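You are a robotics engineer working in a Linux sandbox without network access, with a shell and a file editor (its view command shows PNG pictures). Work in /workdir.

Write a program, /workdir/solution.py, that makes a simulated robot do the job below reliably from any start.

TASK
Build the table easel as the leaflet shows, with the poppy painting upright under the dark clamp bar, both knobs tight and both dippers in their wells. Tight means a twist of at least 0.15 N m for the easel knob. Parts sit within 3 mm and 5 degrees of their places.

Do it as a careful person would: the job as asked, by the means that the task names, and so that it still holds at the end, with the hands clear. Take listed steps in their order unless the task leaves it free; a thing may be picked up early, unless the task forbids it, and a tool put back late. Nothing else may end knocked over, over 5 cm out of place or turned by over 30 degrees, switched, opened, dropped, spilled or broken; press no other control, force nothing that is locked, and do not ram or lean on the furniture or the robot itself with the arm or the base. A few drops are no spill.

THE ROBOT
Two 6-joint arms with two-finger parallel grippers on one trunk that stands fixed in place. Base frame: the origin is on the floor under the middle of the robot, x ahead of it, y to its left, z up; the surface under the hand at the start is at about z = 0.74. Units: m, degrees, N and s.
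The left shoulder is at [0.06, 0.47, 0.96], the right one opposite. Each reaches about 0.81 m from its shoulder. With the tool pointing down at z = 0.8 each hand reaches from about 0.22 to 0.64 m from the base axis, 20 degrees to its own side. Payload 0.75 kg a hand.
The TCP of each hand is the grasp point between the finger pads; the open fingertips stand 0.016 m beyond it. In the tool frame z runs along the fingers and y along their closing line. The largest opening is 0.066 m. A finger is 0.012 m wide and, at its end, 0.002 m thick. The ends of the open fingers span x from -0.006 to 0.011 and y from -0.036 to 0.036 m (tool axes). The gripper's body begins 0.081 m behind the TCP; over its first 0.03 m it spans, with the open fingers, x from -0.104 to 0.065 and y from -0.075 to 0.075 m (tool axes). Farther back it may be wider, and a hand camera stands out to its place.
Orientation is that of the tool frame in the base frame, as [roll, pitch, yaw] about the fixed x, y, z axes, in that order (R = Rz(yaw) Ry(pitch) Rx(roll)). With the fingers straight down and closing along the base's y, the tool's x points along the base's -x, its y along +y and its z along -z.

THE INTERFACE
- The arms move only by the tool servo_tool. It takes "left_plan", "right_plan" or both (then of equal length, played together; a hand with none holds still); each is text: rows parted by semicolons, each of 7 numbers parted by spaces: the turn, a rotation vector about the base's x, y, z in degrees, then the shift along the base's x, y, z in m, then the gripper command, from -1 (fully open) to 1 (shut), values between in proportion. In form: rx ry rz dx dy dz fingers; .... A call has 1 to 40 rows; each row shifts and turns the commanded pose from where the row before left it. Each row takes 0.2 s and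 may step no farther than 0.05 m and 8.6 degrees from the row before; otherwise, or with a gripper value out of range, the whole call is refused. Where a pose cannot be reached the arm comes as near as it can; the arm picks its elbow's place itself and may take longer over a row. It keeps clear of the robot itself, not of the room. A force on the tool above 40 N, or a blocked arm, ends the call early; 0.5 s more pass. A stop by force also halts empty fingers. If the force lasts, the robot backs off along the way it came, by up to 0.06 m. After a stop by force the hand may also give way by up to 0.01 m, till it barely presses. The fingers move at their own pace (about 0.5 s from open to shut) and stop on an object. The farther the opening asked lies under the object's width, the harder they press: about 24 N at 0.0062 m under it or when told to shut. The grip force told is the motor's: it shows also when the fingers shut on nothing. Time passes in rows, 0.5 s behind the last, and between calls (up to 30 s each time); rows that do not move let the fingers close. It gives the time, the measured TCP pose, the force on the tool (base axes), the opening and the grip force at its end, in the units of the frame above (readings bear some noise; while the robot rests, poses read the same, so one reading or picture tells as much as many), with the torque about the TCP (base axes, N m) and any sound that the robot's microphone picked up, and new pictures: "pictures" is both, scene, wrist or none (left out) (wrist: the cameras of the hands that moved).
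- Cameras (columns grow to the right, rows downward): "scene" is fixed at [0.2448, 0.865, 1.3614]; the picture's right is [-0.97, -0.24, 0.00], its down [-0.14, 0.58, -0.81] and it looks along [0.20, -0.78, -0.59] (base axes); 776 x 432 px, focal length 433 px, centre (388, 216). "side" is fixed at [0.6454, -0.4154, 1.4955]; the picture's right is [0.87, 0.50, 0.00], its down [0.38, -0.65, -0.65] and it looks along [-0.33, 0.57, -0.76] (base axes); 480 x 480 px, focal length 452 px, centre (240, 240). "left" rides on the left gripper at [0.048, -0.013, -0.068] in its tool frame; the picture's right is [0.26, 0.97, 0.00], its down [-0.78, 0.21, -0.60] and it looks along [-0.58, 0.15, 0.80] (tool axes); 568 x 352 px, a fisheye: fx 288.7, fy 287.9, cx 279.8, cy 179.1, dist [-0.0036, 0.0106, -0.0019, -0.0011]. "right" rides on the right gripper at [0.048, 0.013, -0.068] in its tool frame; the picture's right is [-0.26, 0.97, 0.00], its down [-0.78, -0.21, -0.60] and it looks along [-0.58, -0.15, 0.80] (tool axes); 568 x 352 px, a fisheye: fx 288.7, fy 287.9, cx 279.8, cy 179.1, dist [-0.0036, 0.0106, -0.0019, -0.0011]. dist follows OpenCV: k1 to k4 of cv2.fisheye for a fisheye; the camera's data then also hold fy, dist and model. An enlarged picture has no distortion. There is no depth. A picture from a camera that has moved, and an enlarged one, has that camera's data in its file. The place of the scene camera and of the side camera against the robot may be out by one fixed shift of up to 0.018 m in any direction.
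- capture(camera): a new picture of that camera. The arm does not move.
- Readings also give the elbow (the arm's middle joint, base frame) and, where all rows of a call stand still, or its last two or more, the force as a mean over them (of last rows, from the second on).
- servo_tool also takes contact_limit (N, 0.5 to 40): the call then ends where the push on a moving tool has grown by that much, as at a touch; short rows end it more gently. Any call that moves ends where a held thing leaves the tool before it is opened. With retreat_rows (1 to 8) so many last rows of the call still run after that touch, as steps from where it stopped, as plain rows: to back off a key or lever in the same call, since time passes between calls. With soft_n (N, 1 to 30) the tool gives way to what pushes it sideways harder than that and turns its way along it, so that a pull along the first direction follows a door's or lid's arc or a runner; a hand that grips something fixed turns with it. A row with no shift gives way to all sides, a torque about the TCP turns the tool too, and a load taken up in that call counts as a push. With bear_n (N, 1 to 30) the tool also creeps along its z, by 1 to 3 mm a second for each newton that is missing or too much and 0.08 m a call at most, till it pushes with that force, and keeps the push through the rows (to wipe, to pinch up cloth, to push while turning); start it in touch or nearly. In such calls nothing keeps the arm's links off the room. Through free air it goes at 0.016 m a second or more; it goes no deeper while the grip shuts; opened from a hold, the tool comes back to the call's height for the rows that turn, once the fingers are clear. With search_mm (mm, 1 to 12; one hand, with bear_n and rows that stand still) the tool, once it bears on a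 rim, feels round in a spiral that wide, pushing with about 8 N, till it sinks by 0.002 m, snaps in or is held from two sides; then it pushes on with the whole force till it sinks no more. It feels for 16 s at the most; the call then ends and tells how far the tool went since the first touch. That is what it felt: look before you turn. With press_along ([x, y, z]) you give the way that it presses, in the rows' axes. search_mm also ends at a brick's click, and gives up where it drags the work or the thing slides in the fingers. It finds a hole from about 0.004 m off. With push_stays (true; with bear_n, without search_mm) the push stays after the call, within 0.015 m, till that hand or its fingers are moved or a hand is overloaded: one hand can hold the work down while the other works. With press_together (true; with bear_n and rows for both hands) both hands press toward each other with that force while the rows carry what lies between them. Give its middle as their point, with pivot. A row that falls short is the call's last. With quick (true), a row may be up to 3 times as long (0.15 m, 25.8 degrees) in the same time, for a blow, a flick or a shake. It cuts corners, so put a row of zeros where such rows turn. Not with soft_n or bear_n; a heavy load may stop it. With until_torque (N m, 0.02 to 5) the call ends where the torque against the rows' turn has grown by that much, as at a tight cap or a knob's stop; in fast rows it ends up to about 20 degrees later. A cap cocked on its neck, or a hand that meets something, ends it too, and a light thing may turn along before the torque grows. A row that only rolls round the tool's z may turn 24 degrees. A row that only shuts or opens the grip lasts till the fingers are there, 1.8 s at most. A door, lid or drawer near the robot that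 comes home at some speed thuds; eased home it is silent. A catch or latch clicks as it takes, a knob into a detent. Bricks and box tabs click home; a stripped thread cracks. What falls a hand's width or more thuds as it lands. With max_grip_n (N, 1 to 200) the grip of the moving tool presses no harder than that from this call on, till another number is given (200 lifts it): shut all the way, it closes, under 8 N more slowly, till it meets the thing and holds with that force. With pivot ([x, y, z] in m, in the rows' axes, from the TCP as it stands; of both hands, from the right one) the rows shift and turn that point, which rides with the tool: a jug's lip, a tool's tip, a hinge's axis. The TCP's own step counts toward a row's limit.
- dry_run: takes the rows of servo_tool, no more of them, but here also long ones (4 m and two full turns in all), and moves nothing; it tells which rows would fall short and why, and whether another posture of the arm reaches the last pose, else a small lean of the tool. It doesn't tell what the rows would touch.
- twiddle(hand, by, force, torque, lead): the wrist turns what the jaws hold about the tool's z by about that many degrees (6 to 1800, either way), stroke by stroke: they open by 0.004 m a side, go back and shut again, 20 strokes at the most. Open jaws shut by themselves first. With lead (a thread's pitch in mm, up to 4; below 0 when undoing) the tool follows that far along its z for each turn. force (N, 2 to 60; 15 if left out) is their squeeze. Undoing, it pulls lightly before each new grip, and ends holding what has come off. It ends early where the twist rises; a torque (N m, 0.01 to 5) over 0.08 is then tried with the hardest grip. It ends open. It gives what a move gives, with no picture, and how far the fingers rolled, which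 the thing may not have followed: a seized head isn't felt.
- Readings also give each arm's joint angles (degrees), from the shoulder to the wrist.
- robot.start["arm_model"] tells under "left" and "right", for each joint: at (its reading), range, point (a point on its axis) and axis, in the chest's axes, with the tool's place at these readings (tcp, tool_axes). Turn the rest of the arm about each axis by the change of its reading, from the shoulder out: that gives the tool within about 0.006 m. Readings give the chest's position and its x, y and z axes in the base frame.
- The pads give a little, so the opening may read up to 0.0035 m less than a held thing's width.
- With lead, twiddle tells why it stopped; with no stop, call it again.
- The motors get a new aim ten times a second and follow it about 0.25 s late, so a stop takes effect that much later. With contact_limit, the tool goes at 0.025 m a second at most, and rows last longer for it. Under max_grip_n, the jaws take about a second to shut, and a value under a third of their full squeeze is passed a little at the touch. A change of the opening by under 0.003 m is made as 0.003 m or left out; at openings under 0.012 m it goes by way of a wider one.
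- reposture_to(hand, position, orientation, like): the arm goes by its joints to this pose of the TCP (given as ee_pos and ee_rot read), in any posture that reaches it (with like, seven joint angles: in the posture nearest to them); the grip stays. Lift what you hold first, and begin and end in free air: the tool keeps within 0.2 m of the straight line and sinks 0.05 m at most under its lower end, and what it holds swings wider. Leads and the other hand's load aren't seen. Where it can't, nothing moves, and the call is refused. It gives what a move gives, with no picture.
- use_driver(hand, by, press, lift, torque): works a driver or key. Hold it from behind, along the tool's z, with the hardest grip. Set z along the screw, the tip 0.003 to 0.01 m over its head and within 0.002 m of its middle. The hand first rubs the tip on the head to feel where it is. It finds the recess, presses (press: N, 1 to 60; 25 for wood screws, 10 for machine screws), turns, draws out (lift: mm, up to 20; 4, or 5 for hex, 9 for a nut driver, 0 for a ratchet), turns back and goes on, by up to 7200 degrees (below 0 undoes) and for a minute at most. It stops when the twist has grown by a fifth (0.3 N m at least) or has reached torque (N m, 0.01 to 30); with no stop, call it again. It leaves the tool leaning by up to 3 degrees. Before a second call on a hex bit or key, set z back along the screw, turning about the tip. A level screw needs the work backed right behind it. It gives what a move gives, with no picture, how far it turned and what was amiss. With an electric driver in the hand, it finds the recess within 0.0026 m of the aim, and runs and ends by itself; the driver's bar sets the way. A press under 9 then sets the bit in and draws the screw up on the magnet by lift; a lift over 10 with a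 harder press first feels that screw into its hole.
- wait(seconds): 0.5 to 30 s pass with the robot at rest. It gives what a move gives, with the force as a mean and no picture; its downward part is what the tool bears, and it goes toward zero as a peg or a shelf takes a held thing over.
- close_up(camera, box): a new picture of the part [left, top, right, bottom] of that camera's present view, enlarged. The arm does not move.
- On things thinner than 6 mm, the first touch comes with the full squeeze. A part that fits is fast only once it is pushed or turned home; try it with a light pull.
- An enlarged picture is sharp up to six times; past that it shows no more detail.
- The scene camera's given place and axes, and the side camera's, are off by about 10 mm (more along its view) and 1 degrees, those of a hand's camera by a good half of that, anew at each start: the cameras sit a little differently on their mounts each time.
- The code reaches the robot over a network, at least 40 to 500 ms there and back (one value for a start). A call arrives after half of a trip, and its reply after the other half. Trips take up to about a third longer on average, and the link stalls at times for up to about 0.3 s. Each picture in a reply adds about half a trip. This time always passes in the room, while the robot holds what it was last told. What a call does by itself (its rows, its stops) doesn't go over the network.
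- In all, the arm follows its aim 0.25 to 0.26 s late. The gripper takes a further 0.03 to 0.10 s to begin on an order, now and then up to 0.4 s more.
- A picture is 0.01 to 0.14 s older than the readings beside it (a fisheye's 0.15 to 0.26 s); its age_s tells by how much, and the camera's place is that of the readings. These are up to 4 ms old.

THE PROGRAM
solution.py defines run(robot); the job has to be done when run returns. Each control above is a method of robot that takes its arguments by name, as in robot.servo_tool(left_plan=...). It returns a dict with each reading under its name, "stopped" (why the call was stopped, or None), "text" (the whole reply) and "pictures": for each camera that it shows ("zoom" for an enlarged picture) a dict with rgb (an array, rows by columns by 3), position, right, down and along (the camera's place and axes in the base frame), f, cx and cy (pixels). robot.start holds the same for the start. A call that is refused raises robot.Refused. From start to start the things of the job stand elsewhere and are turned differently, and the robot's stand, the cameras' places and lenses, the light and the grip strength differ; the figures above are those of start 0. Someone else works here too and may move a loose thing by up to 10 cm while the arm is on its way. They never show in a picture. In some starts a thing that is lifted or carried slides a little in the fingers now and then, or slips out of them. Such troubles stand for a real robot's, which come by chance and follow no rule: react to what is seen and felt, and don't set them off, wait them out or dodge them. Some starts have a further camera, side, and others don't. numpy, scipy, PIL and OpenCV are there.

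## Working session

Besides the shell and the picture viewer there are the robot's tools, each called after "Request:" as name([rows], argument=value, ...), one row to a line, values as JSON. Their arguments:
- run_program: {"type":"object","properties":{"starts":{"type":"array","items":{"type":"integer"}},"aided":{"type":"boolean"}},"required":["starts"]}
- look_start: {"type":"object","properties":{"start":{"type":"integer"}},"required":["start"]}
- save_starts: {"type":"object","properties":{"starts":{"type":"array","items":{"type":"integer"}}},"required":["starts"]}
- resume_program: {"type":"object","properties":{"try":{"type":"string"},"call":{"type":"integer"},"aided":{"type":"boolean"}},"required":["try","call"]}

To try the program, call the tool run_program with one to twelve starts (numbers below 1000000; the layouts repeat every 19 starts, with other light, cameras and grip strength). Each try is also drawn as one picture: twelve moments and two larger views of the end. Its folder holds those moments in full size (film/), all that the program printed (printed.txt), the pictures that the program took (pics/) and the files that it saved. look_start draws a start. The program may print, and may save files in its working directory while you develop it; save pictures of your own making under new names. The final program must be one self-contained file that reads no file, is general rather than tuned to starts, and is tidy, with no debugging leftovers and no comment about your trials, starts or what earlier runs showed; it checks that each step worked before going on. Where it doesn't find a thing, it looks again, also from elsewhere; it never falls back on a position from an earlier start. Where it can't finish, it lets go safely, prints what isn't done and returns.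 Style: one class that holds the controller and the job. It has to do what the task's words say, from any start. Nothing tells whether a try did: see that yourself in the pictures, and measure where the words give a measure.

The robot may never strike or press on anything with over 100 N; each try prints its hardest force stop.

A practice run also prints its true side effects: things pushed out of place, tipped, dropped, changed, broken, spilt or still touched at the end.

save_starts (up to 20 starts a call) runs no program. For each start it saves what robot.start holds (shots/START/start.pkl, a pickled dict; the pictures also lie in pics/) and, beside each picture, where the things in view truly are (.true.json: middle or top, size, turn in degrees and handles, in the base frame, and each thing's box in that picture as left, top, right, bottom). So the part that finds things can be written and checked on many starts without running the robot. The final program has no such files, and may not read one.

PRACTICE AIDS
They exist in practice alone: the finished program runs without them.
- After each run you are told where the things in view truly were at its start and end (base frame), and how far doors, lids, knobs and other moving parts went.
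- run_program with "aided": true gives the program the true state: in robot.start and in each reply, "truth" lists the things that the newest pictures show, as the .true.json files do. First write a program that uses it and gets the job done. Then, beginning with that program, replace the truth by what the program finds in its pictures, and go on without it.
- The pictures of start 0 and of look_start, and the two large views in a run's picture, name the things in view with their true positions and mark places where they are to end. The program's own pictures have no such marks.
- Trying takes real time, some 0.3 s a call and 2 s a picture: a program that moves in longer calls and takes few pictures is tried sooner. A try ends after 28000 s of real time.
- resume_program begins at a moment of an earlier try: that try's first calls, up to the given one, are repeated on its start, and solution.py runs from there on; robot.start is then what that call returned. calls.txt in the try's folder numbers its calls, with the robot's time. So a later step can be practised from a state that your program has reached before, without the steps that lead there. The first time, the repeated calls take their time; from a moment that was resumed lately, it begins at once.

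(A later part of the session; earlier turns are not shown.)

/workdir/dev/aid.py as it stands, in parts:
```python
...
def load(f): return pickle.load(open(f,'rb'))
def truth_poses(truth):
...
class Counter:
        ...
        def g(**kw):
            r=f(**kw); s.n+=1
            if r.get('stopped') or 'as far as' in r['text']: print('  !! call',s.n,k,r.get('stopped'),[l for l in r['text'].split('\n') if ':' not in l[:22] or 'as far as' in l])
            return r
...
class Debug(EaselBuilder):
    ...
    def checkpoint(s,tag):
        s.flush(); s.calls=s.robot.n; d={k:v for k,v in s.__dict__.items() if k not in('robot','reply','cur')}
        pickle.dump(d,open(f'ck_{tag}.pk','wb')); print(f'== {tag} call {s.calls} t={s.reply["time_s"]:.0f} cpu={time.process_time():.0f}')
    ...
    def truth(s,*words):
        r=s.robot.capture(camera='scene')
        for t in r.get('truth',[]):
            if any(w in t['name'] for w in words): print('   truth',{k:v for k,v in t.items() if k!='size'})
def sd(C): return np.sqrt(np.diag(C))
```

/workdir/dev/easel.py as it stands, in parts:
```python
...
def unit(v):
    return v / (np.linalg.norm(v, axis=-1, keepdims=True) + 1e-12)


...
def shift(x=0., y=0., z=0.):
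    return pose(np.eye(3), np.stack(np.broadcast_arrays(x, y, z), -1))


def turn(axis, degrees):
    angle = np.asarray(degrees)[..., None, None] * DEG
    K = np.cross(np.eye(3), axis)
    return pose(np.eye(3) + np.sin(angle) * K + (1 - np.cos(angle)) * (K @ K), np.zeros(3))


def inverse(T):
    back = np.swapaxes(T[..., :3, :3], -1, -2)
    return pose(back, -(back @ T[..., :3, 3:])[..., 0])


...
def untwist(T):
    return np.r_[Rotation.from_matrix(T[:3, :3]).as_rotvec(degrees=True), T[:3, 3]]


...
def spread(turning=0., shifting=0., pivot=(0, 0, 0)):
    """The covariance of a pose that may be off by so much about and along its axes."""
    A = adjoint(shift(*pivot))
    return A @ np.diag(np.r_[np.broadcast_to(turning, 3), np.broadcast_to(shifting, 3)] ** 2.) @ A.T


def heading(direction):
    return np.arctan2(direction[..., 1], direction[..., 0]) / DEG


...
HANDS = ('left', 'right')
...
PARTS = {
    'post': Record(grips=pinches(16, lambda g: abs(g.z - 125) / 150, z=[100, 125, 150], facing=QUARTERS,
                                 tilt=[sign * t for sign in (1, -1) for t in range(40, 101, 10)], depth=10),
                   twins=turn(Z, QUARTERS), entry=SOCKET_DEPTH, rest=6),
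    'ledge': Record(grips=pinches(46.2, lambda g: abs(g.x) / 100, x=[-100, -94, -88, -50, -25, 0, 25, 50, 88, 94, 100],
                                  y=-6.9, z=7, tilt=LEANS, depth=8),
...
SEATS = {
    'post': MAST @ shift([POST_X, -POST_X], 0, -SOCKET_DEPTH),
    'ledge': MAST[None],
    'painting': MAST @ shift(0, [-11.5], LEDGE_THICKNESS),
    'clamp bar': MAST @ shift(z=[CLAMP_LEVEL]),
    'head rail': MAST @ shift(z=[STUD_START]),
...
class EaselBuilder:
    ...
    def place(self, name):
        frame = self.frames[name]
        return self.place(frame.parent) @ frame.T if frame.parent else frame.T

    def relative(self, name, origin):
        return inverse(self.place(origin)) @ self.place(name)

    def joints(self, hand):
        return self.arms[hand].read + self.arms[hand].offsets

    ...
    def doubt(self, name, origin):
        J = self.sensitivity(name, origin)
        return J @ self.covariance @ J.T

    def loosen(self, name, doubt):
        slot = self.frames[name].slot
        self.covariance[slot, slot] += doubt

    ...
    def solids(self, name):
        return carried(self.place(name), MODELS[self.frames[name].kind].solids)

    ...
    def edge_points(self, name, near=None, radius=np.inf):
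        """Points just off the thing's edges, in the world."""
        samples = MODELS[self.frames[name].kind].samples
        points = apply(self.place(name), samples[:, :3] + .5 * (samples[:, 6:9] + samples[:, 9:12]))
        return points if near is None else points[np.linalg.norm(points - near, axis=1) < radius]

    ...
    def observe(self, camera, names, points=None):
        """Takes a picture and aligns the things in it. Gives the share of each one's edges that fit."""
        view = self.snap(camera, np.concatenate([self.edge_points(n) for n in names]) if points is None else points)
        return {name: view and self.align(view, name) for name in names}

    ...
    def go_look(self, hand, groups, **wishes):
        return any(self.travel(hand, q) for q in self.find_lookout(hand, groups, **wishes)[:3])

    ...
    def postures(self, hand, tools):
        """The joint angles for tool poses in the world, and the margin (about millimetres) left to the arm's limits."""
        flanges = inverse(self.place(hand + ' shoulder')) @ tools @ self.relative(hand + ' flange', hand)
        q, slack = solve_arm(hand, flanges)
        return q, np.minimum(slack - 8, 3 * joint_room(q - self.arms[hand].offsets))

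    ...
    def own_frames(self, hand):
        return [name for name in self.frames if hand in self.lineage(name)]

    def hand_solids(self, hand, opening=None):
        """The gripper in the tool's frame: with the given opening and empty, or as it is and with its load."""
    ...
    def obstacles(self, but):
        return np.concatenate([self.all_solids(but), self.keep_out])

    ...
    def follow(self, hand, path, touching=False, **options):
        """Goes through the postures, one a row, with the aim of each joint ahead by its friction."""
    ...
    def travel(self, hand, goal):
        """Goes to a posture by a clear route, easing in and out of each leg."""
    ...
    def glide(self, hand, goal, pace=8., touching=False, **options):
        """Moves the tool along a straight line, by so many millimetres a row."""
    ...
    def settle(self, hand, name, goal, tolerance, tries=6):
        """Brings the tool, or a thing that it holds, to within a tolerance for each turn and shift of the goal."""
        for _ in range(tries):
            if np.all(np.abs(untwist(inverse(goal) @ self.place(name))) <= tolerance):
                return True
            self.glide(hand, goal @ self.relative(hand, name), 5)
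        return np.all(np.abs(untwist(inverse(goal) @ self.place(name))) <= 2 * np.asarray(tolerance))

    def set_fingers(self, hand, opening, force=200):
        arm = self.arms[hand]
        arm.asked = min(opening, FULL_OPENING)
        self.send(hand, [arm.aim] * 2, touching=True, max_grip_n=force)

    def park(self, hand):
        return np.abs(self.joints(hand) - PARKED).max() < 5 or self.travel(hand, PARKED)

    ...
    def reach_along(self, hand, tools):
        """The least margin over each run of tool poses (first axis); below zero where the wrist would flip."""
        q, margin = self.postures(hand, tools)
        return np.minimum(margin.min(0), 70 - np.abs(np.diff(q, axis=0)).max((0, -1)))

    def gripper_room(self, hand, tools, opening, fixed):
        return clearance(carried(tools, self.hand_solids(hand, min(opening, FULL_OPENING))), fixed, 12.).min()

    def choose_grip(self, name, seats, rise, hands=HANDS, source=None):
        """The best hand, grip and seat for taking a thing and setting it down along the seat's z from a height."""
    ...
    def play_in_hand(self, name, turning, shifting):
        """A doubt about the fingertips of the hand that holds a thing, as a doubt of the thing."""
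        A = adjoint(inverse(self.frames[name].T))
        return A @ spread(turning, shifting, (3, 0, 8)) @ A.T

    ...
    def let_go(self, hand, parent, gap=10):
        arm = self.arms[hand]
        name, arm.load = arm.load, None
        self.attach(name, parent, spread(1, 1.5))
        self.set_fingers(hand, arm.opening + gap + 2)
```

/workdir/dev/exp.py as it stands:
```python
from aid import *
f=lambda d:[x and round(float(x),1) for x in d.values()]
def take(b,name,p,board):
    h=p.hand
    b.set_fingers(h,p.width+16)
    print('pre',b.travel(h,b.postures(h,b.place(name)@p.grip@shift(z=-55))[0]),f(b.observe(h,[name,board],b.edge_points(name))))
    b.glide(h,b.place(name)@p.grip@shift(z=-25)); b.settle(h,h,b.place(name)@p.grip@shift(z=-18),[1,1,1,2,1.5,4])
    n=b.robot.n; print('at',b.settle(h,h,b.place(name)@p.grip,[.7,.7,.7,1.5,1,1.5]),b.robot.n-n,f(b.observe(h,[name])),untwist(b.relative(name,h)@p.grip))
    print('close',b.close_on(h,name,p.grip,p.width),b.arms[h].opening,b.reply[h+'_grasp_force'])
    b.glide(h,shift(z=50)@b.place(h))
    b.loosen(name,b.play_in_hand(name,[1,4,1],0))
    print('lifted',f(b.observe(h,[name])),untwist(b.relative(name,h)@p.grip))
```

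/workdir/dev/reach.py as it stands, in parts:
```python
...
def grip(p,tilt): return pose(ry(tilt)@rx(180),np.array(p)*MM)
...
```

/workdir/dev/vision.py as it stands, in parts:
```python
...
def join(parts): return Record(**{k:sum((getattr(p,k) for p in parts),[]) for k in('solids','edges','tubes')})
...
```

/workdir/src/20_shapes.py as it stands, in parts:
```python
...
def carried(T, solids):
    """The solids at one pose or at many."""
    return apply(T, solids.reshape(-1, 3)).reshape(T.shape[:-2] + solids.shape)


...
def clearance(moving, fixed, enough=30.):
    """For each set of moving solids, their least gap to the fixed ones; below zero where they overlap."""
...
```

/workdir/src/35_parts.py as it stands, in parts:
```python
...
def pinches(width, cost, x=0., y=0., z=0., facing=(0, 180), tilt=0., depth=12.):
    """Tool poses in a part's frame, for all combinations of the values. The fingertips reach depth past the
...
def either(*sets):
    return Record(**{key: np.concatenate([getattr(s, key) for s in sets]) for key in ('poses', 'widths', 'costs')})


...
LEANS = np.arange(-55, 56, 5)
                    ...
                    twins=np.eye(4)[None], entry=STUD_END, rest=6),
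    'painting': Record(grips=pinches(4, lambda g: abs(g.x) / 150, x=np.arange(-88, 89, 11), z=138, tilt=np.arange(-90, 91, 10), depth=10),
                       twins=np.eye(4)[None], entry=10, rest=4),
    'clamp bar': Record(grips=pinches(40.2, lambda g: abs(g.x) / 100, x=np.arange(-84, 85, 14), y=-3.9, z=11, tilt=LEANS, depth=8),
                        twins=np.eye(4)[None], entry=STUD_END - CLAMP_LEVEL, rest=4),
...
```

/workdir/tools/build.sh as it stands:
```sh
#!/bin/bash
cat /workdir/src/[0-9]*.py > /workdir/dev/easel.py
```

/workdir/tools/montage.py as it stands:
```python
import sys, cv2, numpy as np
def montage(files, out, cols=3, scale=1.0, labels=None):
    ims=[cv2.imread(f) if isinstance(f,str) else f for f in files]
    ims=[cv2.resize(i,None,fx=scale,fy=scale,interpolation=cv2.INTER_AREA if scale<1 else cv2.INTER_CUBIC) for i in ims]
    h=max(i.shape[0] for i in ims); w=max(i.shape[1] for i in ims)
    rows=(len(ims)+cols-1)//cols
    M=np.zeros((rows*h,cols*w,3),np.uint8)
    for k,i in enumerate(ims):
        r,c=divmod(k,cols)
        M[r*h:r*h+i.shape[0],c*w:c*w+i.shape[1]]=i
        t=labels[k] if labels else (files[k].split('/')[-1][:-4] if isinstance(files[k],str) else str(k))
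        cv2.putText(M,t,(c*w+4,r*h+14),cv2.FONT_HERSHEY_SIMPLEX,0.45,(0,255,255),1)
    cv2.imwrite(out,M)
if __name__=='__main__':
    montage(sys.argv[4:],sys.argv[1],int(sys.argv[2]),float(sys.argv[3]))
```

```bash
cd /workdir; cat >> dev/exp.py <<'EOF'
def fit(b,name,board,refs,zs,rise=20,seat_i=0,looks=2,tol=[.8,.8,.5,1.2,1.2,3]):
    kind=b.frames[name].kind; part=PARTS[kind]
    p=b.choose_grip(name,b.place('base')@SEATS[kind][seat_i]@part.twins,part.entry+rise); h=p.hand; o=OTHER[h]
    seat=inverse(b.place('base'))@p.seat
    print(name,h,p.merit,p.room,p.grip[:3,3],p.grip[:3,2])
    take(b,name,p,board)
    at=lambda z:b.place('base')@seat@shift(z=z)
    print(b.travel(h,b.postures(h,at(part.entry+rise-2)@b.relative(h,name))[0]),b.joints(h))
    b.loosen(name,b.play_in_hand(name,[1,3,1],0))
    print('own',f(b.observe(h,[name]+refs)),untwist(b.relative(name,h)@p.grip))
    for k in range(looks):
        tip=at(part.entry)[:3,3]; ray=None if k==0 else unit(np.cross(Z,np.cross(b.place(o+' camera')[:3,2],Z)))
        G=[b.edge_points(name)]+[b.edge_points(r,tip,120) for r in refs]
        print('look',b.go_look(o,G,across=ray),f(b.observe(o,refs+[name],np.concatenate(G))),untwist(b.relative(name,h)@p.grip),sd(b.doubt(name,refs[0])))
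    b.checkpoint('hover_'+name.replace(' ',''))
    n=b.robot.n; print(b.settle(h,name,at(part.entry+5),tol),b.robot.n-n,untwist(inverse(at(0))@b.place(name)))
    for z in zs:
        b.glide(h,at(z)@b.relative(h,name),4,touching=True); print(z,untwist(inverse(at(0))@b.place(name)),b.reply[h+'_force'])
    b.loosen(name,b.play_in_hand(name,[1,3,1],1)); print('  own',f(b.observe(h,[name])),untwist(b.relative(name,h)@p.grip))
    b.glide(h,b.place(h),touching=True)
    b.let_go(h,'base'); b.glide(h,b.place(h)@shift(z=-55))
    print(f(b.observe(h,refs+[name])),untwist(inverse(at(0))@b.place(name))); b.truth(name.split()[0],'base')
    b.park(o); b.park(h); b.checkpoint(name.replace(' ',''))
EOF
cat > solution.py <<'EOF'
import sys; sys.path.insert(0,'/workdir/dev')
from exp import *
def run(robot):
    b=Debug(robot,'/workdir/runs/014_start11/ck_ledge.pk')
    b.add('ledge','base',SEATS['ledge'][0],spread(.4,.5))
    fit(b,'painting','right board',['ledge','post 1','post 2'],[8,3,0,-3],rise=30)
    fit(b,'clamp bar','right board',['post 1','post 2','painting'],[55,45,35,25,15,8,2,-3,-6])
    fit(b,'head rail','left board',['post 1','post 2','clamp bar'],[20,15,10,5,0,-3,-6],tol=[.8,.8,.3,.5,.5,3])
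EOF
```

```text
(no output)
```

Request:
resume_program(try="014_start11", call=221, aided=true)

```text
start 11: the program crashed; ended at 436 s after 0 calls; force stops 0; side effects: none; picture: runs/015_start11/film.png
truly, at the start (base frame, m): easel base middle [0.45, 0.095, 0.773], turned -92.0 degrees; easel post middle [0.389, 0.451, 0.773], turned -85.0 degrees; water dipper middle [0.289, -0.127, 0.769], turned -85.0 degrees; easel post middle [0.394, 0.401, 0.773], turned -85.0 degrees; water dipper middle [0.297, -0.217, 0.769], turned -85.0 degrees; easel ledge middle [0.366, -0.165, 0.776], turned -85.0 degrees; poppy painting middle [0.542, -0.15, 0.824], turned -85.0 degrees; easel clamp bar middle [0.444, -0.159, 0.771], turned -85.0 degrees; easel head rail middle [0.399, 0.342, 0.772], turned 5.0 degrees; easel knob middle [0.41, 0.272, 0.758], turned 39.0 degrees; easel knob middle [0.519, 0.3, 0.758], turned -159.0 degrees; easel parts board middle [0.408, -0.162, 0.759], turned -85.0 degrees; easel parts board middle [0.397, 0.361, 0.752], turned -85.0 degrees
truly, at the end (base frame, m): easel base middle [0.449, 0.095, 0.773], turned -91.0 degrees; easel post middle [0.481, 0.169, 0.896], turned -91.0 degrees; water dipper middle [0.289, -0.127, 0.769], turned -85.0 degrees; easel post middle [0.477, 0.019, 0.896], turned 178.0 degrees; water dipper middle [0.297, -0.217, 0.769], turned -85.0 degrees; easel ledge middle [0.457, 0.094, 0.815], turned -92.0 degrees; poppy painting middle [0.542, -0.15, 0.824], turned -85.0 degrees; easel clamp bar middle [0.444, -0.159, 0.771], turned -85.0 degrees; easel head rail middle [0.399, 0.342, 0.772], turned 5.0 degrees; easel knob middle [0.41, 0.272, 0.758], turned 39.0 degrees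; easel knob middle [0.519, 0.301, 0.758], turned -159.0 degrees; easel parts board middle [0.397, 0.361, 0.752], turned -85.0 degrees
Traceback (most recent call last):
  File "solution.py", line 6, in run
    fit(b,'painting','right board',['ledge','post 1','post 2'],[8,3,0,-3],rise=30)
    ~~~^^^^^^^^^^^^^^^^^^^^^^^^^^^^^^^^^^^^^^^^^^^^^^^^^^^^^^^^^^^^^^^^^^^^^^^^^^^
  File "/workdir/dev/exp.py", line 15, in fit
    p=b.choose_grip(name,b.place('base')@SEATS[kind][seat_i]@part.twins,part.entry+rise); h=p.hand; o=OTHER[h]
                                                                                            ^^^^^^
AttributeError: 'NoneType' object has no attribute 'hand'
```

```bash
cd /workdir; cat >> dev/aid.py <<'EOF'
def offline(ck):
    b=Debug.__new__(Debug); b.__dict__.update(load(ck)); b.cur=None; b.keep=False; return b
EOF
cat > /tmp/a.py <<'EOF'
import sys; sys.path.insert(0,'/workdir/dev')
from aid import *
b=offline('/workdir/runs/014_start11/ck_ledge.pk')
name='painting'; g=PARTS[name].grips; seat=b.place('base')@SEATS[name][0]
print(untwist(b.place(name)), untwist(seat))
for h in HANDS:
    takes=b.place(name)@g.poses; backs=shift(z=[-55,-25,0])
    t=b.reach_along(h,np.r_[takes@backs[:,None],[shift(z=50)@takes]])
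    puts=seat@shift(z=np.linspace(40,0,5))[:,None]@g.poses
    m=b.reach_along(h,np.r_[puts,puts[-1:]@backs[0]])
    print(h,(t>0).sum(),(m>0).sum(),((t>0)&(m>0)).sum(), np.minimum(t,m).max())
    for i in np.argsort(-np.minimum(t,m))[:6]:
        others=b.obstacles(HANDS+tuple(n for hand in HANDS for n in b.own_frames(hand))+(name,))
        print('  ',g.poses[i][:3,3],g.poses[i][:3,2],t[i],m[i],b.gripper_room(h,takes[i]@backs,20,np.r_[others,b.solids(name)]),b.gripper_room(h,puts[:,i],12,others))
EOF
python3 /tmp/a.py
```

```text
[   0.3    -0.01  -84.73  543.04 -149.85  748.97] [ -7.78   8.01 -91.24 453.13  94.72 818.84]
left 22 260 22 23.71538158640704
   [-92.61  -0.   142.87] [ 0.94  0.   -0.34] 23.71538158640704 63.30044161693269 -32.247317370388316 -5.92885819307952
   [-94.66   0.   137.23] [ 0.94 -0.   -0.34] 23.441995560373456 63.27077961989679 -30.305339555450235 -6.2877326338374075
   [-94.7   0.  138.4] [ 0.87 -0.   -0.5 ] 18.16089193419441 63.46499447455568 -35.9644394740007 -6.420442529975418
   [-81.61  -0.   142.87] [ 0.94  0.   -0.34] 17.545244612474242 63.33640862801124 -26.652473314160545 -12.646125514391372
   [-83.66   0.   137.23] [ 0.94 -0.   -0.34] 17.45161464156461 63.30575477695377 -26.65247331416043 -12.373114817441206
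   [-93.39  -0.   142.  ] [ 0.98  0.   -0.17] 17.34193786998862 62.86570597803134 -22.47070249774163 -5.630287064245891
right 303 105 105 56.679370625729
   [ 81.61   0.   142.87] [-0.94 -0.   -0.34] 56.679370625729 62.00703629763804 7.999999999999773 -10.447495051281237
   [ 92.61   0.   142.87] [-0.94 -0.   -0.34] 56.63857642762114 62.51674254892659 7.999999999999773 -5.23154768938798
   [ 70.61   0.   142.87] [-0.94 -0.   -0.34] 56.59723642068204 58.578857667947545 7.999999999999773 -14.148136236037999
   [ 83.66  -0.   137.23] [-0.94  0.   -0.34] 56.22848126320458 62.08168294578813 7.999999999999886 -10.265409674298667
   [ 94.66  -0.   137.23] [-0.94  0.   -0.34] 56.17125086201099 62.578474276970795 7.999999999999773 -5.287901169433837
   [ 72.66  -0.   137.23] [-0.94  0.   -0.34] 56.16410885126948 61.55087284121652 7.999999999999773 -14.159786280641185
```

```bash
cd /workdir; python3 - <<'EOF'
import re
s=open('src/35_parts.py').read()
old=s[s.index("    'painting': Record(grips"):s.index("    'clamp bar': Record(grips")]
new='''    'painting': Record(grips=either(pinches(4, lambda g: abs(g.x) / 150, x=np.arange(-45, 46, 15), z=140, tilt=LEANS, depth=10),
                                    *(pinches(4, lambda g: .5, x=96 * side, z=[80, 110, 140], facing=facing, depth=7,
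                                              tilt=np.arange(30, 111, 10) * side * (1 if facing == 0 else -1))
                                      for side, facing in product((1, -1), (0, 180)))),
                       twins=np.eye(4)[None], entry=10, rest=4),
'''
open('src/35_parts.py','w').write(s.replace(old,new))
EOF
tools/build.sh; python3 /tmp/a.py
```

```text
[   0.3    -0.01  -84.73  543.04 -149.85  748.97] [ -7.78   8.01 -91.24 453.13  94.72 818.84]
left 25 159 25 30.09409111066411
   [-103.43   -0.    145.9 ] [ 0.94  0.   -0.34] 30.09409111066411 63.28080762150052 -26.652473314160545 4.890927926399797
   [-105.48    0.    140.26] [ 0.94 -0.   -0.34] 29.705963594086157 63.25232389178486 -26.652473314160602 4.53205348564191
   [-105.29    0.    141.9 ] [ 0.87 -0.   -0.5 ] 24.792450735220427 63.350423126449684 -30.387663459731552 4.178460639663257
   [-104.34   -0.    144.52] [ 0.98  0.   -0.17] 23.217663199877748 62.845024500479305 -20.132682687678482 5.324718349100436
   [-105.29    0.    111.9 ] [ 0.87 -0.   -0.5 ] 23.185668086653408 63.637186618243746 -30.971653333077835 4.171003728335677
   [-102.29   -0.    117.1 ] [ 0.87  0.   -0.5 ] 22.70307620575663 63.61297322372296 -33.86993485909213 4.695775571891232
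right 186 56 45 59.3794951103398
   [105.29  -0.   141.9 ] [-0.87  0.   -0.5 ] 64.07242763309699 59.3794951103398 7.999999999999886 4.068602554091786
   [102.29   0.   117.1 ] [-0.87 -0.   -0.5 ] 58.63981215126678 63.64376146004404 7.999999999999886 4.610383648229721
   [105.29  -0.   111.9 ] [-0.87  0.   -0.5 ] 58.316684836283756 63.6613812901953 7.999999999999773 4.084890112707377
   [104.82  -0.    83.49] [-0.77  0.   -0.64] 58.25227025935 58.503334233408054 7.999999999999773 4.016553770668569
   [105.48  -0.   140.26] [-0.94  0.   -0.34] 57.03181884459751 63.06538908389254 7.999999999999773 4.421000776988109
   [102.29   0.   147.1 ] [-0.87 -0.   -0.5 ] 64.03775684185385 55.30865838909824 8.0 4.59409608961413
```

Request:
resume_program(try="014_start11", call=221, aided=true)

```text
start 11: the program ran to its end; ended at 652 s after 132 calls; force stops 0; side effects: none; picture: runs/016_start11/film.png
truly, at the start (base frame, m): easel base middle [0.45, 0.095, 0.773], turned -92.0 degrees; easel post middle [0.389, 0.451, 0.773], turned -85.0 degrees; water dipper middle [0.289, -0.127, 0.769], turned -85.0 degrees; easel post middle [0.394, 0.401, 0.773], turned -85.0 degrees; water dipper middle [0.297, -0.217, 0.769], turned -85.0 degrees; easel ledge middle [0.366, -0.165, 0.776], turned -85.0 degrees; poppy painting middle [0.542, -0.15, 0.824], turned -85.0 degrees; easel clamp bar middle [0.444, -0.159, 0.771], turned -85.0 degrees; easel head rail middle [0.399, 0.342, 0.772], turned 5.0 degrees; easel knob middle [0.41, 0.272, 0.758], turned 39.0 degrees; easel knob middle [0.519, 0.3, 0.758], turned -159.0 degrees; easel parts board middle [0.408, -0.162, 0.759], turned -85.0 degrees; easel parts board middle [0.397, 0.361, 0.752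], turned -85.0 degrees
truly, at the end (base frame, m): easel base middle [0.449, 0.095, 0.773], turned -91.0 degrees; easel post middle [0.481, 0.168, 0.896], turned -92.0 degrees; water dipper middle [0.289, -0.127, 0.769], turned -85.0 degrees; easel post middle [0.478, 0.019, 0.896], turned 179.0 degrees; water dipper middle [0.297, -0.217, 0.769], turned -85.0 degrees; easel ledge middle [0.457, 0.094, 0.815], turned -92.0 degrees; poppy painting middle [0.467, 0.096, 0.893], turned -92.0 degrees; easel clamp bar middle [0.489, 0.093, 0.971], turned -91.0 degrees; easel head rail middle [0.501, 0.092, 1.011], turned 88.0 degrees; easel knob middle [0.41, 0.272, 0.758], turned 39.0 degrees; easel knob middle [0.519, 0.301, 0.758], turned -159.0 degrees; easel parts board middle [0.397, 0.361, 0.752], turned -85.0 degrees
[ 0.36  0.75 -0.25 -0.93 -0.08 -0.88] [0.36 0.18 0.54 0.28 0.74 0.32]
== hover_clampbar call 284 t=551 cpu=2
True 6 [ 0.07  0.06  0.26  0.08 -1.38 65.55]
55 [-0.42 -0.4  -0.21 -1.37  1.   49.4 ] [13.0, 7.9, 0.8]
45 [-0.73 -0.4  -0.41 -0.67  2.16 37.24] [12.9, 7.9, 0.3]
35 [-0.69 -0.46 -0.35  0.72  2.12 27.32] [12.0, 8.6, -0.4]
25 [-0.69 -0.43 -0.44  0.01  1.43 17.7 ] [12.1, 7.6, -0.8]
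15 [-0.14 -0.41 -0.31 -0.24  1.86 11.22] [11.3, 6.8, 0.0]
8 [-0.33 -0.58 -0.27  0.93  1.47  1.6 ] [11.5, 7.8, -0.5]
2 [-0.23 -0.18 -0.27 -0.14  0.86  0.05] [11.0, 5.8, 0.4]
-3 [-0.02  0.22 -0.15 -0.38  0.03  0.8 ] [11.2, 6.2, 2.1]
-6 [-0.16  0.88 -0.29 -0.87  0.95  1.39] [5.1, 1.3, 7.7]
  own [1.0] [ 0.35  0.95 -0.08 -1.31 -0.15 -1.02]
[0.7, 0.7, None, 1.0] [-1.46  0.19 -0.52 -1.31  1.93  0.96]
   truth {'name': 'easel base', 'centre': [0.449, 0.095, 0.773], 'yaw': -91.0, 'tilt': 0, 'foot_top_z': [0.74, 0.806]}
   truth {'name': 'easel clamp bar', 'centre': [0.489, 0.094, 0.971], 'yaw': -92.0, 'tilt': 12, 'foot_top_z': [0.954, 0.989]}
== clampbar call 309 t=584 cpu=3
head rail left 1.8988565121112062 7.999999999999943 [22.78 -0.   10.54] [-0.71  0.   -0.71]
pre True [1.0, 1.0]
at True 3 [1.0] [-0.06  0.16 -0.04 -0.71  0.4   0.87]
close True 23.0 22.2
lifted [1.0] [-0.14 -1.5   0.61  0.38  0.11  1.08]
True [ 23.74  33.7   53.66  45.4   82.41 115.21]
own [0.9, None, None, None] [-0.24 -1.08  0.37  0.4   0.04  0.9 ]
look True [0.6, 0.7, 0.9, 1.0] [ 0.64 -0.15  0.91  0.59 -0.03  0.66] [0.59 0.19 0.52 0.49 0.78 0.37]
look True [0.9, 0.9, 0.9, 1.0] [ 0.8  -0.1   1.08  0.45  0.01  0.73] [0.55 0.18 0.51 0.36 0.73 0.34]
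== hover_headrail call 333 t=623 cpu=3
True 3 [ 0.42  0.1   0.01  0.11 -0.17 23.21]
20 [ 0.41 -0.06 -0.06  0.25 -1.02 16.18] [10.9, -4.4, 1.1]
15 [ 0.52 -0.18 -0.03  0.59 -1.79  8.6 ] [11.1, -4.4, 1.3]
10 [ 0.53 -0.28 -0.07  0.93 -1.62  3.77] [11.4, -4.6, 0.1]
5 [ 0.44  0.06 -0.08 -0.06 -1.27  2.01] [11.3, -3.7, 1.9]
0 [ 0.06  0.32  0.06  0.02 -0.79  1.79] [11.4, -3.5, 3.4]
-3 [-0.29  0.4   0.14 -0.67 -0.59  1.67] [10.4, -3.1, 5.1]
-6 [-0.34  1.18  0.41 -2.29 -1.46  1.49] [2.4, 0.6, 10.0]
  own [1.0] [ 0.54 -1.02  1.24  0.73  0.11  0.8 ]
[None, None, 0.9, 0.9] [ 0.36  0.07 -0.33 -0.96 -1.49  2.01]
   truth {'name': 'easel base', 'centre': [0.449, 0.095, 0.773], 'yaw': -91.0, 'tilt': 0, 'foot_top_z': [0.74, 0.806]}
   truth {'name': 'easel head rail', 'centre': [0.501, 0.092, 1.011], 'yaw': 88.0, 'tilt': 11, 'foot_top_z': [1.002, 1.02]}
== headrail call 353 t=652 cpu=4
```

```bash
cd /workdir; head -32 runs/016_start11/printed.txt; ls runs/016_start11/*.jpg | tr '\n' ' ' | sed 's#runs/016_start11/##g'; cd runs/016_start11; python3 ../../tools/montage.py /workdir/view/a.png 2 1 $(ls v*.jpg | tail -3) film/11*.png
```

```text
painting right 1.541503110100415 4.957188437369574 [105.38  -0.   138.61] [-0.98  0.   -0.17]
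pre True [1.0, 0.9]
at True 1 [1.0] [ 0.21  0.14  0.07  0.14 -0.13 -1.45]
close True 3.2 22.2
lifted [0.9] [ 0.14  0.71  0.21  0.28 -0.   -1.3 ]
True [31.92 37.71 78.15 93.12 56.6  75.92]
own [0.9, 0.7, None, 0.8] [-0.52  2.27  0.21  0.11 -0.18 -1.13]
look True [0.9, 0.9, 0.8, 0.7] [-0.21 -0.04 -0.63  0.62 -0.05 -2.34] [0.41 0.34 0.19 0.92 0.49 0.52]
look True [1.0, 0.9, 0.9, 0.8] [-0.21 -0.05 -0.61  0.42 -0.07 -1.96] [0.4  0.29 0.16 0.6  0.46 0.48]
== hover_painting call 244 t=481 cpu=1
True 2 [-0.15  0.13  0.04 -0.36 -0.92 15.72]
8 [-0.33  0.27 -0.16  0.08 -1.29 10.25] [2.2, 0.0, 1.9]
3 [ 0.03  0.41 -0.11 -0.52 -0.52 10.  ] [-4.6, -2.7, 3.1]
0 [-0.18  0.22 -0.05  0.52 -1.48  2.39] [-1.5, -1.7, 3.5]
-3 [-0.05  0.23 -0.06 -0.29 -0.1   1.59] [-6.0, -5.3, 2.9]
  own [1.0] [ 0.14 -0.5  -0.17  0.61  0.16 -1.87]
[1.0, None, 0.8, 1.0] [-1.61  0.2   0.19 -0.76 -1.65  1.34]
   truth {'name': 'easel base', 'centre': [0.449, 0.095, 0.773], 'yaw': -91.0, 'tilt': 0, 'foot_top_z': [0.74, 0.806]}
   truth {'name': 'poppy painting', 'centre': [0.467, 0.096, 0.893], 'yaw': -92.0, 'tilt': 12, 'foot_top_z': [0.819, 0.967]}
   truth {'name': 'red painting shirt', 'centre': [0.562, -0.437, 0.762], 'corners': [[0.443, -0.457, 0.764], [0.51, -0.529, 0.746], [0.697, -0.459, 0.773], [0.499, -0.32, 0.747]], 'top_z': 0.803, 'own_corners': [[0.542, -0.479, 0.741], [0.576, -0.444, 0.762], [0.495, -0.521, 0.743], [0.636, -0.469, 0.741]], 'lies_open': 0.24, 'neck': [0.484, -0.337, 0.744]}
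== painting call 260 t=510 cpu=2
clamp bar right 0.3016204307835263 7.999999999999886 [88.83 -3.9  18.05] [-0.82 -0.   -0.57]
pre True [1.0, 0.4]
at True 2 [1.0] [ 0.08 -0.11  0.1  -0.97 -0.06 -1.34]
close True 39.300000000000004 21.8
lifted [1.0] [ 0.08 -0.99 -0.1  -0.94 -0.1  -1.35]
True [ 34.1   49.19  29.55  48.2   74.8  -50.76]
own [1.0, 1.0, 0.9, None] [ 0.35 -1.87 -0.1  -0.85 -0.1  -1.42]
look True [0.8, 0.8, 1.0, 1.0] [ 0.35  0.78 -0.15 -0.91 -0.08 -0.88] [0.39 0.22 0.64 0.44 0.89 0.38]
look True [0.7, 0.9, 0.9, 1.0] [ 0.36  0.75 -0.25 -0.93 -0.08 -0.88] [0.36 0.18 0.54 0.28 0.74 0.32]
== hover_clampbar call 284 t=551 cpu=2
True 6 [ 0.07  0.06  0.26  0.08 -1.38 65.55]
v0225_right.jpg v0231_right.jpg v0235_right.jpg v0238_right.jpg v0241_left.jpg v0244_left.jpg v0252_right.jpg v0257_right.jpg v0264_right.jpg v0271_right.jpg v0275_right.jpg v0278_right.jpg v0281_left.jpg v0284_left.jpg v0301_right.jpg v0306_right.jpg v0313_left.jpg v0320_left.jpg v0324_left.jpg v0327_left.jpg v0330_right.jpg v0333_right.jpg v0345_left.jpg v0350_left.jpg 
```

View /workdir/view/a.png

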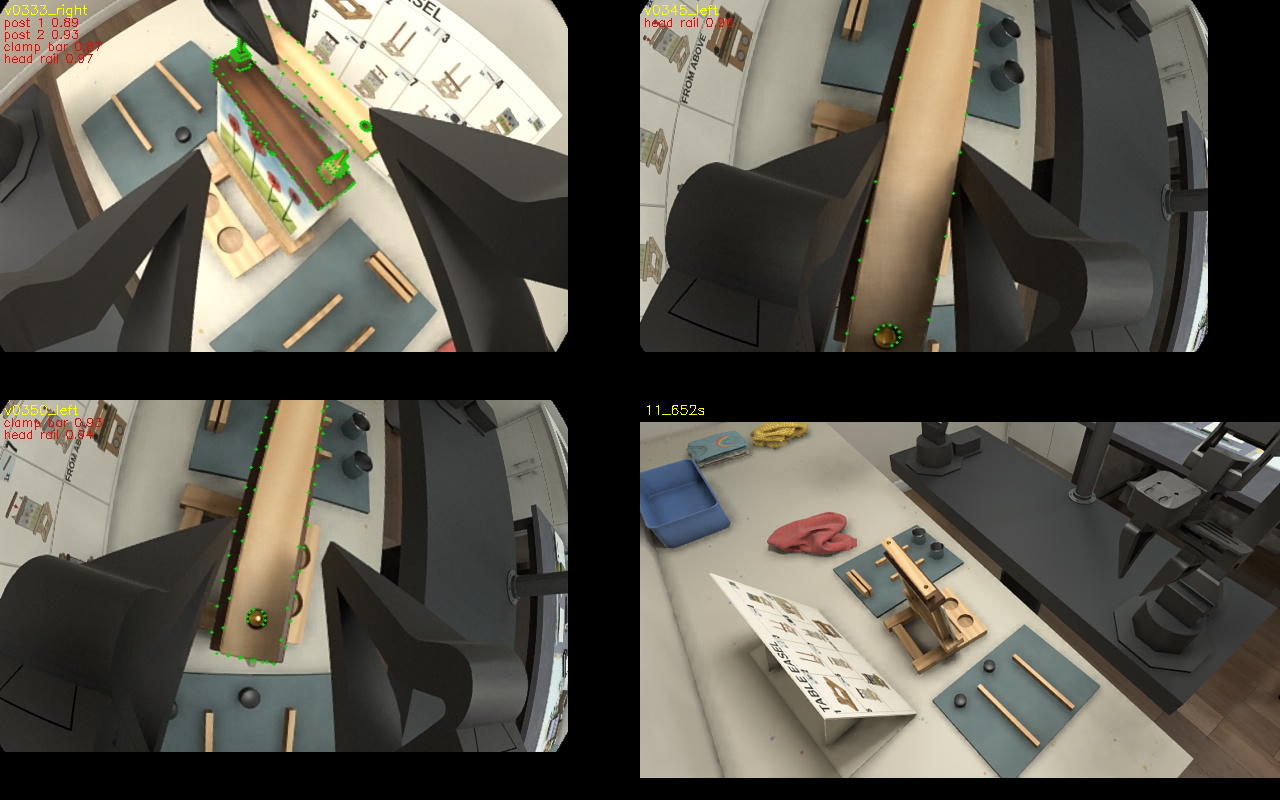

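```bash
cd /workdir; cat > dev/lay.py <<'EOF'
import json,pickle
from aid import *
def truth(i):
    T={}
    for c in ['scene','side','left','right']:
        try:
            for t in json.load(open(f'/workdir/shots/{i}/pics/000_{c}.true.json'))['things']: T[(t['name'],tuple(t['centre']))]=t
        except FileNotFoundError: pass
    L=list(T.values())
    if not any('board' in t['name'] and t['size'][2]<.03 for t in L):
        h=[t for t in L if 'head' in t['name']][0]; c=np.array(h['centre'])+turn(Z,h['yaw'])[:3,:3]@[0,.02,0]
        L.append(dict(name='easel parts board',centre=[c[0],c[1],.752],size=[.24,.32,.025],yaw=h['yaw']-90))
    return L
if __name__=='__main__':
    for i in range(19):
        P=truth_poses(truth(i)); g=lambda n:'%4.0f %4.0f %4.0f'%(*P[n][1][:2,3],heading(P[n][1][:3,0])) if n in P else '     -        '
        k=lambda n:'%3.0f,%4.0f'%tuple(P[n][1][:2,3]) if n in P else '   -    '
        print('%2d'%i,'|'.join(g(n) for n in('left board','right board','base','painting')),k('knob 1'),k('knob 2'),'side' if 'side' in load(f'/workdir/shots/{i}/start.pkl')['pictures'] else '')
EOF
cd dev; python3 lay.py
```

```text
 0  405  405  -90| 398 -125  -92| 443  130  -85| 533 -128  -92 456, 314 517, 289 side
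 1  503  422  -82| 504 -127  -84| 513  148  -82| 638 -114  -84 545, 343 623, 350 side
 2  557  392  -85| 553 -134  -89| 548  116  -94| 688 -131  -89 558, 322 674, 314 side
 3  512  314  -93| 497 -213  -87| 570   44   93| 632 -207  -87 471, 178 617, 220 side
 4  455  255  -90| 453 -276  -97| 476    6  -95| 587 -292  -97 388, 141 565, 167 side
 5  505  305  -90| 508 -210  -86| 570   32  -92| 643 -202  -86 387, 157 615, 217 side
 6  510  266  -88| 496 -248  -96| 530   17 -100| 630 -261  -96 538, 187 623, 181 side
 7  455  255  -90| 455 -255  -90| 482    9   99| 590 -255  -90 335, 124 565, 167 side
 8  413  346  -91| 411 -214  -89| 473   43  -89| 546 -212  -89 428, 174 522, 256 side
 9  509  369  -88| 507 -157  -97| 504  117  -91| 641 -173  -97 515, 270 623, 285 side
10  462  216  -89| 457 -331  -86| 502  -88  -93| 592 -321  -86 493, 108 573, 130 side
11  397  361  -85| 408 -162  -85| 450   95  -92| 542 -150  -85 410, 272 519, 300 side
12  409  205  -89| 405 -305  -90| 409  -49  -93| 540 -305  -90 395, 103 521, 118 side
13  511  275  -90| 503 -279  -86| 524   20  -93| 637 -269  -86 496, 196 621, 187 side
14  551  313  -85|     -        | 563   55  -94| 696 -211  -96 554, 230 668, 235 side
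15  511  256  -88| 519 -280  -91| 578    0   -4| 654 -282  -91 388, 124 624, 172 side
16  557  214  -90| 562 -306  -85| 593  -58  -91| 696 -295  -85 524, 149 667, 127 side
17  505  255  -90| 519 -275  -88| 492    1   74| 654 -270  -88 501, 193 615, 167 side
18  401  444  -82| 403 -105  -94| 421  155 -100| 538 -115  -94 479, 355 523, 373 side
```

```bash
cd /workdir; cat >> dev/exp.py <<'EOF'
def arc(b,h,seat,grip,opening=38):
    phi=np.arange(-180,540,5.); tools=seat@turn(Z,phi)@grip
    q,m=b.postures(h,np.array([shift(0,0,0)@tools,seat@shift(z=22)@turn(Z,phi)@grip])); ok=m.min(0)>5
    others=b.obstacles(HANDS+tuple(n for hand in HANDS for n in b.own_frames(hand))+('knob 1','knob 2'))
    ok[ok]=clearance(carried(tools[ok],b.hand_solids(h,opening)),others,12.)>2
    ok[1:]&=np.abs(np.diff(q[0],axis=0)).max(1)<15
    best=(0,0);n=0
    for i,o in enumerate(ok):
        n=n+1 if o else 0
        if n>best[0]: best=(n,i)
    return phi[best[1]]-5*(best[0]-1),phi[best[1]]
def tk(b,cam='scene'):
    r=b.robot.capture(camera=cam)
    return [(t['name'][6:],t['centre'],t['yaw'],t['tilt'],{k:v for k,v in t.items() if k not in('name','centre','yaw','tilt','size','box','foot_top_z')}) for t in r['truth'] if ('knob' in t['name'] and t['centre'][2]>.9) or 'base' in t['name']]
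EOF
cat > /tmp/a.py <<'EOF'
import sys; sys.path.insert(0,'/workdir/dev')
from exp import *
b=offline('/workdir/runs/016_start11/ck_headrail.pk')
for x in (75,-75):
  seat=b.place('head rail')@shift(x,0,14); print(seat[:3,3])
  for h in HANDS:
    print(h,[(t,float(np.diff(arc(b,h,seat,pinches(27.6,lambda g:0,z=11,facing=0,tilt=t,depth=6).poses[0]))[0])) for t in range(-70,71,10)])
print(b.place('knob 1'),b.place('knob 2'))
EOF
python3 /tmp/a.py
```

```text
[ 504.03  167.34 1019.3 ]
left [(-70, 75.0), (-60, 75.0), (-50, 75.0), (-40, 65.0), (-30, 55.0), (-20, -5.0), (-10, -5.0), (0, -5.0), (10, -5.0), (20, 65.0), (30, 115.0), (40, 135.0), (50, 150.0), (60, 75.0), (70, 75.0)]
right [(-70, -5.0), (-60, -5.0), (-50, -5.0), (-40, -5.0), (-30, -5.0), (-20, -5.0), (-10, -5.0), (0, -5.0), (10, -5.0), (20, -5.0), (30, -5.0), (40, -5.0), (50, -5.0), (60, -5.0), (70, -5.0)]
[ 499.2    17.42 1019.6 ]
left [(-70, 40.0), (-60, 40.0), (-50, 30.0), (-40, 10.0), (-30, -5.0), (-20, -5.0), (-10, -5.0), (0, -5.0), (10, -5.0), (20, -5.0), (30, -5.0), (40, 30.0), (50, 80.0), (60, 40.0), (70, 35.0)]
right [(-70, 40.0), (-60, 35.0), (-50, 25.0), (-40, -5.0), (-30, -5.0), (-20, -5.0), (-10, -5.0), (0, -5.0), (10, -5.0), (20, -5.0), (30, -5.0), (40, -5.0), (50, 50.0), (60, 80.0), (70, 40.0)]
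[[  0.78  -0.63   0.   410.09]
 [  0.63   0.78  -0.   272.27]
 [  0.     0.     1.   749.21]
 [  0.     0.     0.     1.  ]] [[ -0.93   0.36  -0.   518.92]
 [ -0.36  -0.93  -0.   300.58]
 [ -0.    -0.     1.   749.24]
 [  0.     0.     0.     1.  ]]
```

```bash
cd /workdir; cat > solution.py <<'EOF'
import sys; sys.path.insert(0,'/workdir/dev')
from exp import *
def run(robot):
    b=Debug(robot,'/workdir/runs/016_start11/ck_headrail.pk')
    h,o,name='left','right','knob 2'
    b.add('head rail','base',b.relative('head rail','base'),spread(.7,1.5))
    grip=pinches(27.6,lambda g:0,z=11,facing=0,tilt=40,depth=6).poses[0]
    seat=lambda:b.place('head rail')@shift(SX,0,14)
    SX=75 if (b.place('head rail')@shift(75))[1,3]>100 else -75
    lo,hi=arc(b,h,seat(),grip); print(lo,hi)
    src=b.place(name)@turn(Z,AROUND); m=b.reach_along(h,(src@grip)@shift(z=[-55,-25,0])[:,None])
    others=b.obstacles(HANDS+tuple(n for hand in HANDS for n in b.own_frames(hand)))
    room=np.array([b.gripper_room(h,s@grip@shift(z=[-55,-25,0]),44,others) for s in src]); i=np.argmax(np.minimum(m,40)+np.minimum(room,7)*5-1e3*(room<2)); print(m[i],room[i])
    b.add(name,'table',inverse(b.place('table'))@src[i],spread([.3,.3,0],[2,2,.4]))
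    p=Record(hand=h,grip=grip,width=27.6)
    take(b,name,p,'left board')
    at=lambda z,phi:seat()@shift(z=z)@turn(Z,phi)
    print(b.travel(h,b.postures(h,at(24,hi)@b.relative(h,name))[0]),b.joints(h))
    refs=['head rail','clamp bar']
    print('own',f(b.observe(h,[name]+refs)),untwist(b.relative(name,h)@p.grip))
    for k in range(2):
        tip=at(6,0)[:3,3]; ray=None if k==0 else unit(np.cross(Z,np.cross(b.place(o+' camera')[:3,2],Z)))
        G=[b.edge_points(name)]+[b.edge_points(r,tip,80) for r in refs[:1]]
        print('look',b.go_look(o,G,across=ray),f(b.observe(o,refs+[name],np.concatenate(G))),untwist(b.relative(name,h)@p.grip),sd(b.doubt(name,refs[0])))
    print(b.settle(h,name,at(11,hi),[.8,.8,3,.5,.5,3]),untwist(inverse(at(0,hi))@b.place(name)))
    b.checkpoint('hover')
    for z in (7,4,1,-2):
        b.glide(h,at(z,hi)@b.relative(h,name),3,touching=True); print(z,untwist(inverse(at(0,hi))@b.place(name)),b.reply[h+'_force'])
    print(tk(b)); b.observe(o,[name])
    G=b.relative(h,name)
    for k in range(4):
        z=(inverse(at(0,0))@b.place(name))[2,3]
        path=b.postures(h,at(z-3,np.linspace(hi,lo,int((hi-lo)/7)+2))@G)[0]
        b.follow(h,path,touching=True); print('stroke',k,z,untwist(inverse(at(0,lo))@b.place(h)@inverse(G)),b.reply[h+'_force'],b.reply[h+'_ft_torque'],b.arms[h].opening,tk(b))
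        b.checkpoint('stroke%d'%k)
        b.set_fingers(h,38); print('  open',tk(b))
        z=(inverse(at(0,0))@b.place(h)@inverse(G))[2,3]
        b.follow(h,b.postures(h,at(z,np.linspace(lo,hi,int((hi-lo)/8)+2))@G)[0]); print('  back',untwist(inverse(at(0,hi))@b.place(h)@inverse(G)))
        b.settle(h,name,at(z,hi),[1,1,3,1,1,1.5]); b.observe(h,[name]) if k==0 else 0; b.set_fingers(h,0)
EOF
```

```text
(no output)
```

Request:
resume_program(try="016_start11", call=353, aided=true)

```text
start 11: the program ran to its end; ended at 761 s after 68 calls; force stops 0; side effects: easel knob1 is still touched; picture: runs/017_start11/film.png
truly, at the start (base frame, m): easel base middle [0.45, 0.095, 0.773], turned -92.0 degrees; easel post middle [0.389, 0.451, 0.773], turned -85.0 degrees; water dipper middle [0.289, -0.127, 0.769], turned -85.0 degrees; easel post middle [0.394, 0.401, 0.773], turned -85.0 degrees; water dipper middle [0.297, -0.217, 0.769], turned -85.0 degrees; easel ledge middle [0.366, -0.165, 0.776], turned -85.0 degrees; poppy painting middle [0.542, -0.15, 0.824], turned -85.0 degrees; easel clamp bar middle [0.444, -0.159, 0.771], turned -85.0 degrees; easel head rail middle [0.399, 0.342, 0.772], turned 5.0 degrees; easel knob middle [0.41, 0.272, 0.758], turned 39.0 degrees; easel knob middle [0.519, 0.3, 0.758], turned -159.0 degrees; easel parts board middle [0.408, -0.162, 0.759], turned -85.0 degrees; easel parts board middle [0.397, 0.361, 0.752], turned -85.0 degrees
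truly, at the end (base frame, m): easel base middle [0.45, 0.096, 0.773], turned -92.0 degrees; easel post middle [0.483, 0.17, 0.896], turned -92.0 degrees; water dipper middle [0.289, -0.127, 0.769], turned -85.0 degrees; easel post middle [0.478, 0.02, 0.896], turned 178.0 degrees; water dipper middle [0.297, -0.217, 0.769], turned -85.0 degrees; easel ledge middle [0.458, 0.096, 0.815], turned -92.0 degrees; poppy painting middle [0.468, 0.097, 0.893], turned -92.0 degrees; easel clamp bar middle [0.49, 0.094, 0.971], turned -92.0 degrees; easel head rail middle [0.503, 0.094, 1.011], turned 88.0 degrees; easel knob middle [0.41, 0.272, 0.758], turned 39.0 degrees; easel knob middle [0.508, 0.169, 1.031], turned 172.0 degrees; easel leaflet middle [0.74, 0.07, 0.873], turned -81.0 degrees; easel parts board middle [0.397, 0.361, 0.752], turned -85.0 degrees; easel parts board middle [0.408, -0.162, 0.759], turned -85.0 degrees
-10.0 125.0
44.77262730418854 3.0797507104792885
pre True [0.8, None]
at True 1 [0.7] [ 0.   -0.23  0.07 -0.72  0.42  0.66]
close True 27.2 22.3
lifted [0.9] [-1.05 -1.48  0.81 -2.48 -0.09  1.83]
True [ 45.3   40.55  31.63 -30.8  104.03  67.94]
own [0.7, 1.0, None] [-0.9  -1.65  0.64 -2.38  0.03  2.12]
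look True [0.9, 0.5, 0.8] [-0.59 -1.59  0.4  -2.3   0.06  1.93] [0.53 0.61 1.87 0.59 0.32 0.27]
look True [1.0, 0.9, 0.8] [-0.62 -1.5   0.43 -2.1   0.04  1.64] [0.51 0.57 1.82 0.39 0.31 0.2 ]
False [-0.27 -0.27  0.13  1.2  -1.24 10.09]
== hover call 382 t=701 cpu=1
7 [-0.55  0.28 -0.15 -1.58 -0.43  6.4 ] [9.5, -9.7, 4.9]
4 [-0.13  0.5   0.09 -0.42 -0.26  6.49] [10.2, -8.3, 5.4]
1 [ 0.13  0.64 -0.29 -0.7  -0.63  6.46] [7.8, -7.1, 7.2]
-2 [ 0.62  0.97 -0.03 -1.63 -1.45  6.44] [8.5, -8.5, 9.5]
[('base', [0.449, 0.095, 0.773], -91.0, 0, {}), ('knob', [0.506, 0.168, 1.033], -12.0, 10, {})]
stroke 0 6.717678066738699 [-0.5   0.17  0.16  2.6  -0.44  5.5 ] [-9.3, 1.8, -2.1] [-0.06, -0.33, 0.16] 27.2 [('base', [0.449, 0.095, 0.773], -91.0, 0, {}), ('knob', [0.508, 0.17, 1.032], -146.0, 11, {})]
== stroke0 call 391 t=712 cpu=1
  open [('base', [0.449, 0.095, 0.773], -91.0, 0, {}), ('knob', [0.507, 0.17, 1.032], -146.0, 11, {})]
  back [-0.49  0.02 -0.11 -0.94  0.23  3.55]
stroke 1 4.028883357164659 [ 0.34  0.54  0.81  1.36 -1.6   3.45] [-10.2, 3.7, -0.2] [0.08, -0.07, 0.14] 27.2 [('base', [0.45, 0.096, 0.773], -92.0, 0, {}), ('knob', [0.508, 0.166, 1.032], 79.0, 11, {})]
== stroke1 call 399 t=725 cpu=1
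  open [('base', [0.45, 0.096, 0.773], -92.0, 0, {}), ('knob', [0.508, 0.166, 1.032], 80.0, 11, {})]
  back [-0.2   0.34 -0.16  0.96 -0.3   0.06]
stroke 2 1.0175322753570981 [ 0.5   0.21  0.84  1.72 -1.5   0.5 ] [-8.3, 2.4, 0.3] [0.06, -0.13, 0.11] 27.2 [('base', [0.45, 0.096, 0.773], -92.0, 0, {}), ('knob', [0.508, 0.167, 1.031], -55.0, 11, {})]
== stroke2 call 405 t=736 cpu=1
  open [('base', [0.45, 0.096, 0.773], -92.0, 0, {}), ('knob', [0.508, 0.167, 1.031], -55.0, 11, {})]
  back [0.19 0.07 0.13 0.68 1.   0.17]
stroke 3 -0.9499124366045635 [ 0.63 -0.28  0.54  3.87 -1.6  -0.73] [-9.6, 2.3, -3.8] [0.05, -0.28, 0.08] 27.0 [('base', [0.45, 0.096, 0.773], -92.0, 0, {}), ('knob', [0.508, 0.167, 1.032], 171.0, 11, {})]
== stroke3 call 416 t=753 cpu=2
  open [('base', [0.45, 0.096, 0.773], -92.0, 0, {}), ('knob', [0.509, 0.167, 1.031], 171.0, 11, {})]
  back [ 0.12  0.08 -0.53 -0.04 -0.86  4.54]
```

```bash
cd /workdir; cat > solution.py <<'EOF'
import sys; sys.path.insert(0,'/workdir/dev')
from exp import *
def run(robot):
    b=Debug(robot,'/workdir/runs/017_start11/ck_stroke0.pk')
    h,o,name='left','right','knob 2'
    seat=lambda:b.place('head rail')@shift(SX,0,14)
    SX=75 if (b.place('head rail')@shift(75))[1,3]>100 else -75
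    at=lambda z,phi:seat()@shift(z=z)@turn(Z,phi)
    lo,hi=-10,125; G=b.relative(h,name); z=6.45-135/360; total=135
    for k in range(19):
        b.set_fingers(h,38)
        b.follow(h,b.postures(h,np.r_[b.place(h)[None],at(z,np.linspace(lo,hi,int((hi-lo)/8)+2)[1:])@G])[0])
        b.settle(h,name,at(z,hi),[1,1,3,1,1,1.5]); b.set_fingers(h,0); t0=b.reply[h+'_ft_torque']
        phi=np.linspace(hi,lo,int((hi-lo)/6)+2)
        path=b.postures(h,seat()@shift(z=np.maximum(z+(phi-hi)/360,0))@turn(Z,phi)@G)[0]
        ok=b.follow(h,path,touching=True,until_torque=.25); e=untwist(inverse(at(0,hi))@b.place(h)@inverse(G)); total-=e[2]; z=max(6.45-total/360,0)
        print(k,ok,round(total),e,'T',round(float(b.reply[h+'_ft_torque']@seat()[:3,2]),2),[t[1:4] for t in tk(b)])
        if k==11: b.checkpoint('near')
    b.set_fingers(h,40); b.glide(h,b.place(h)@shift(z=-50)); b.checkpoint('knob')
EOF
```

```text
(no output)
```

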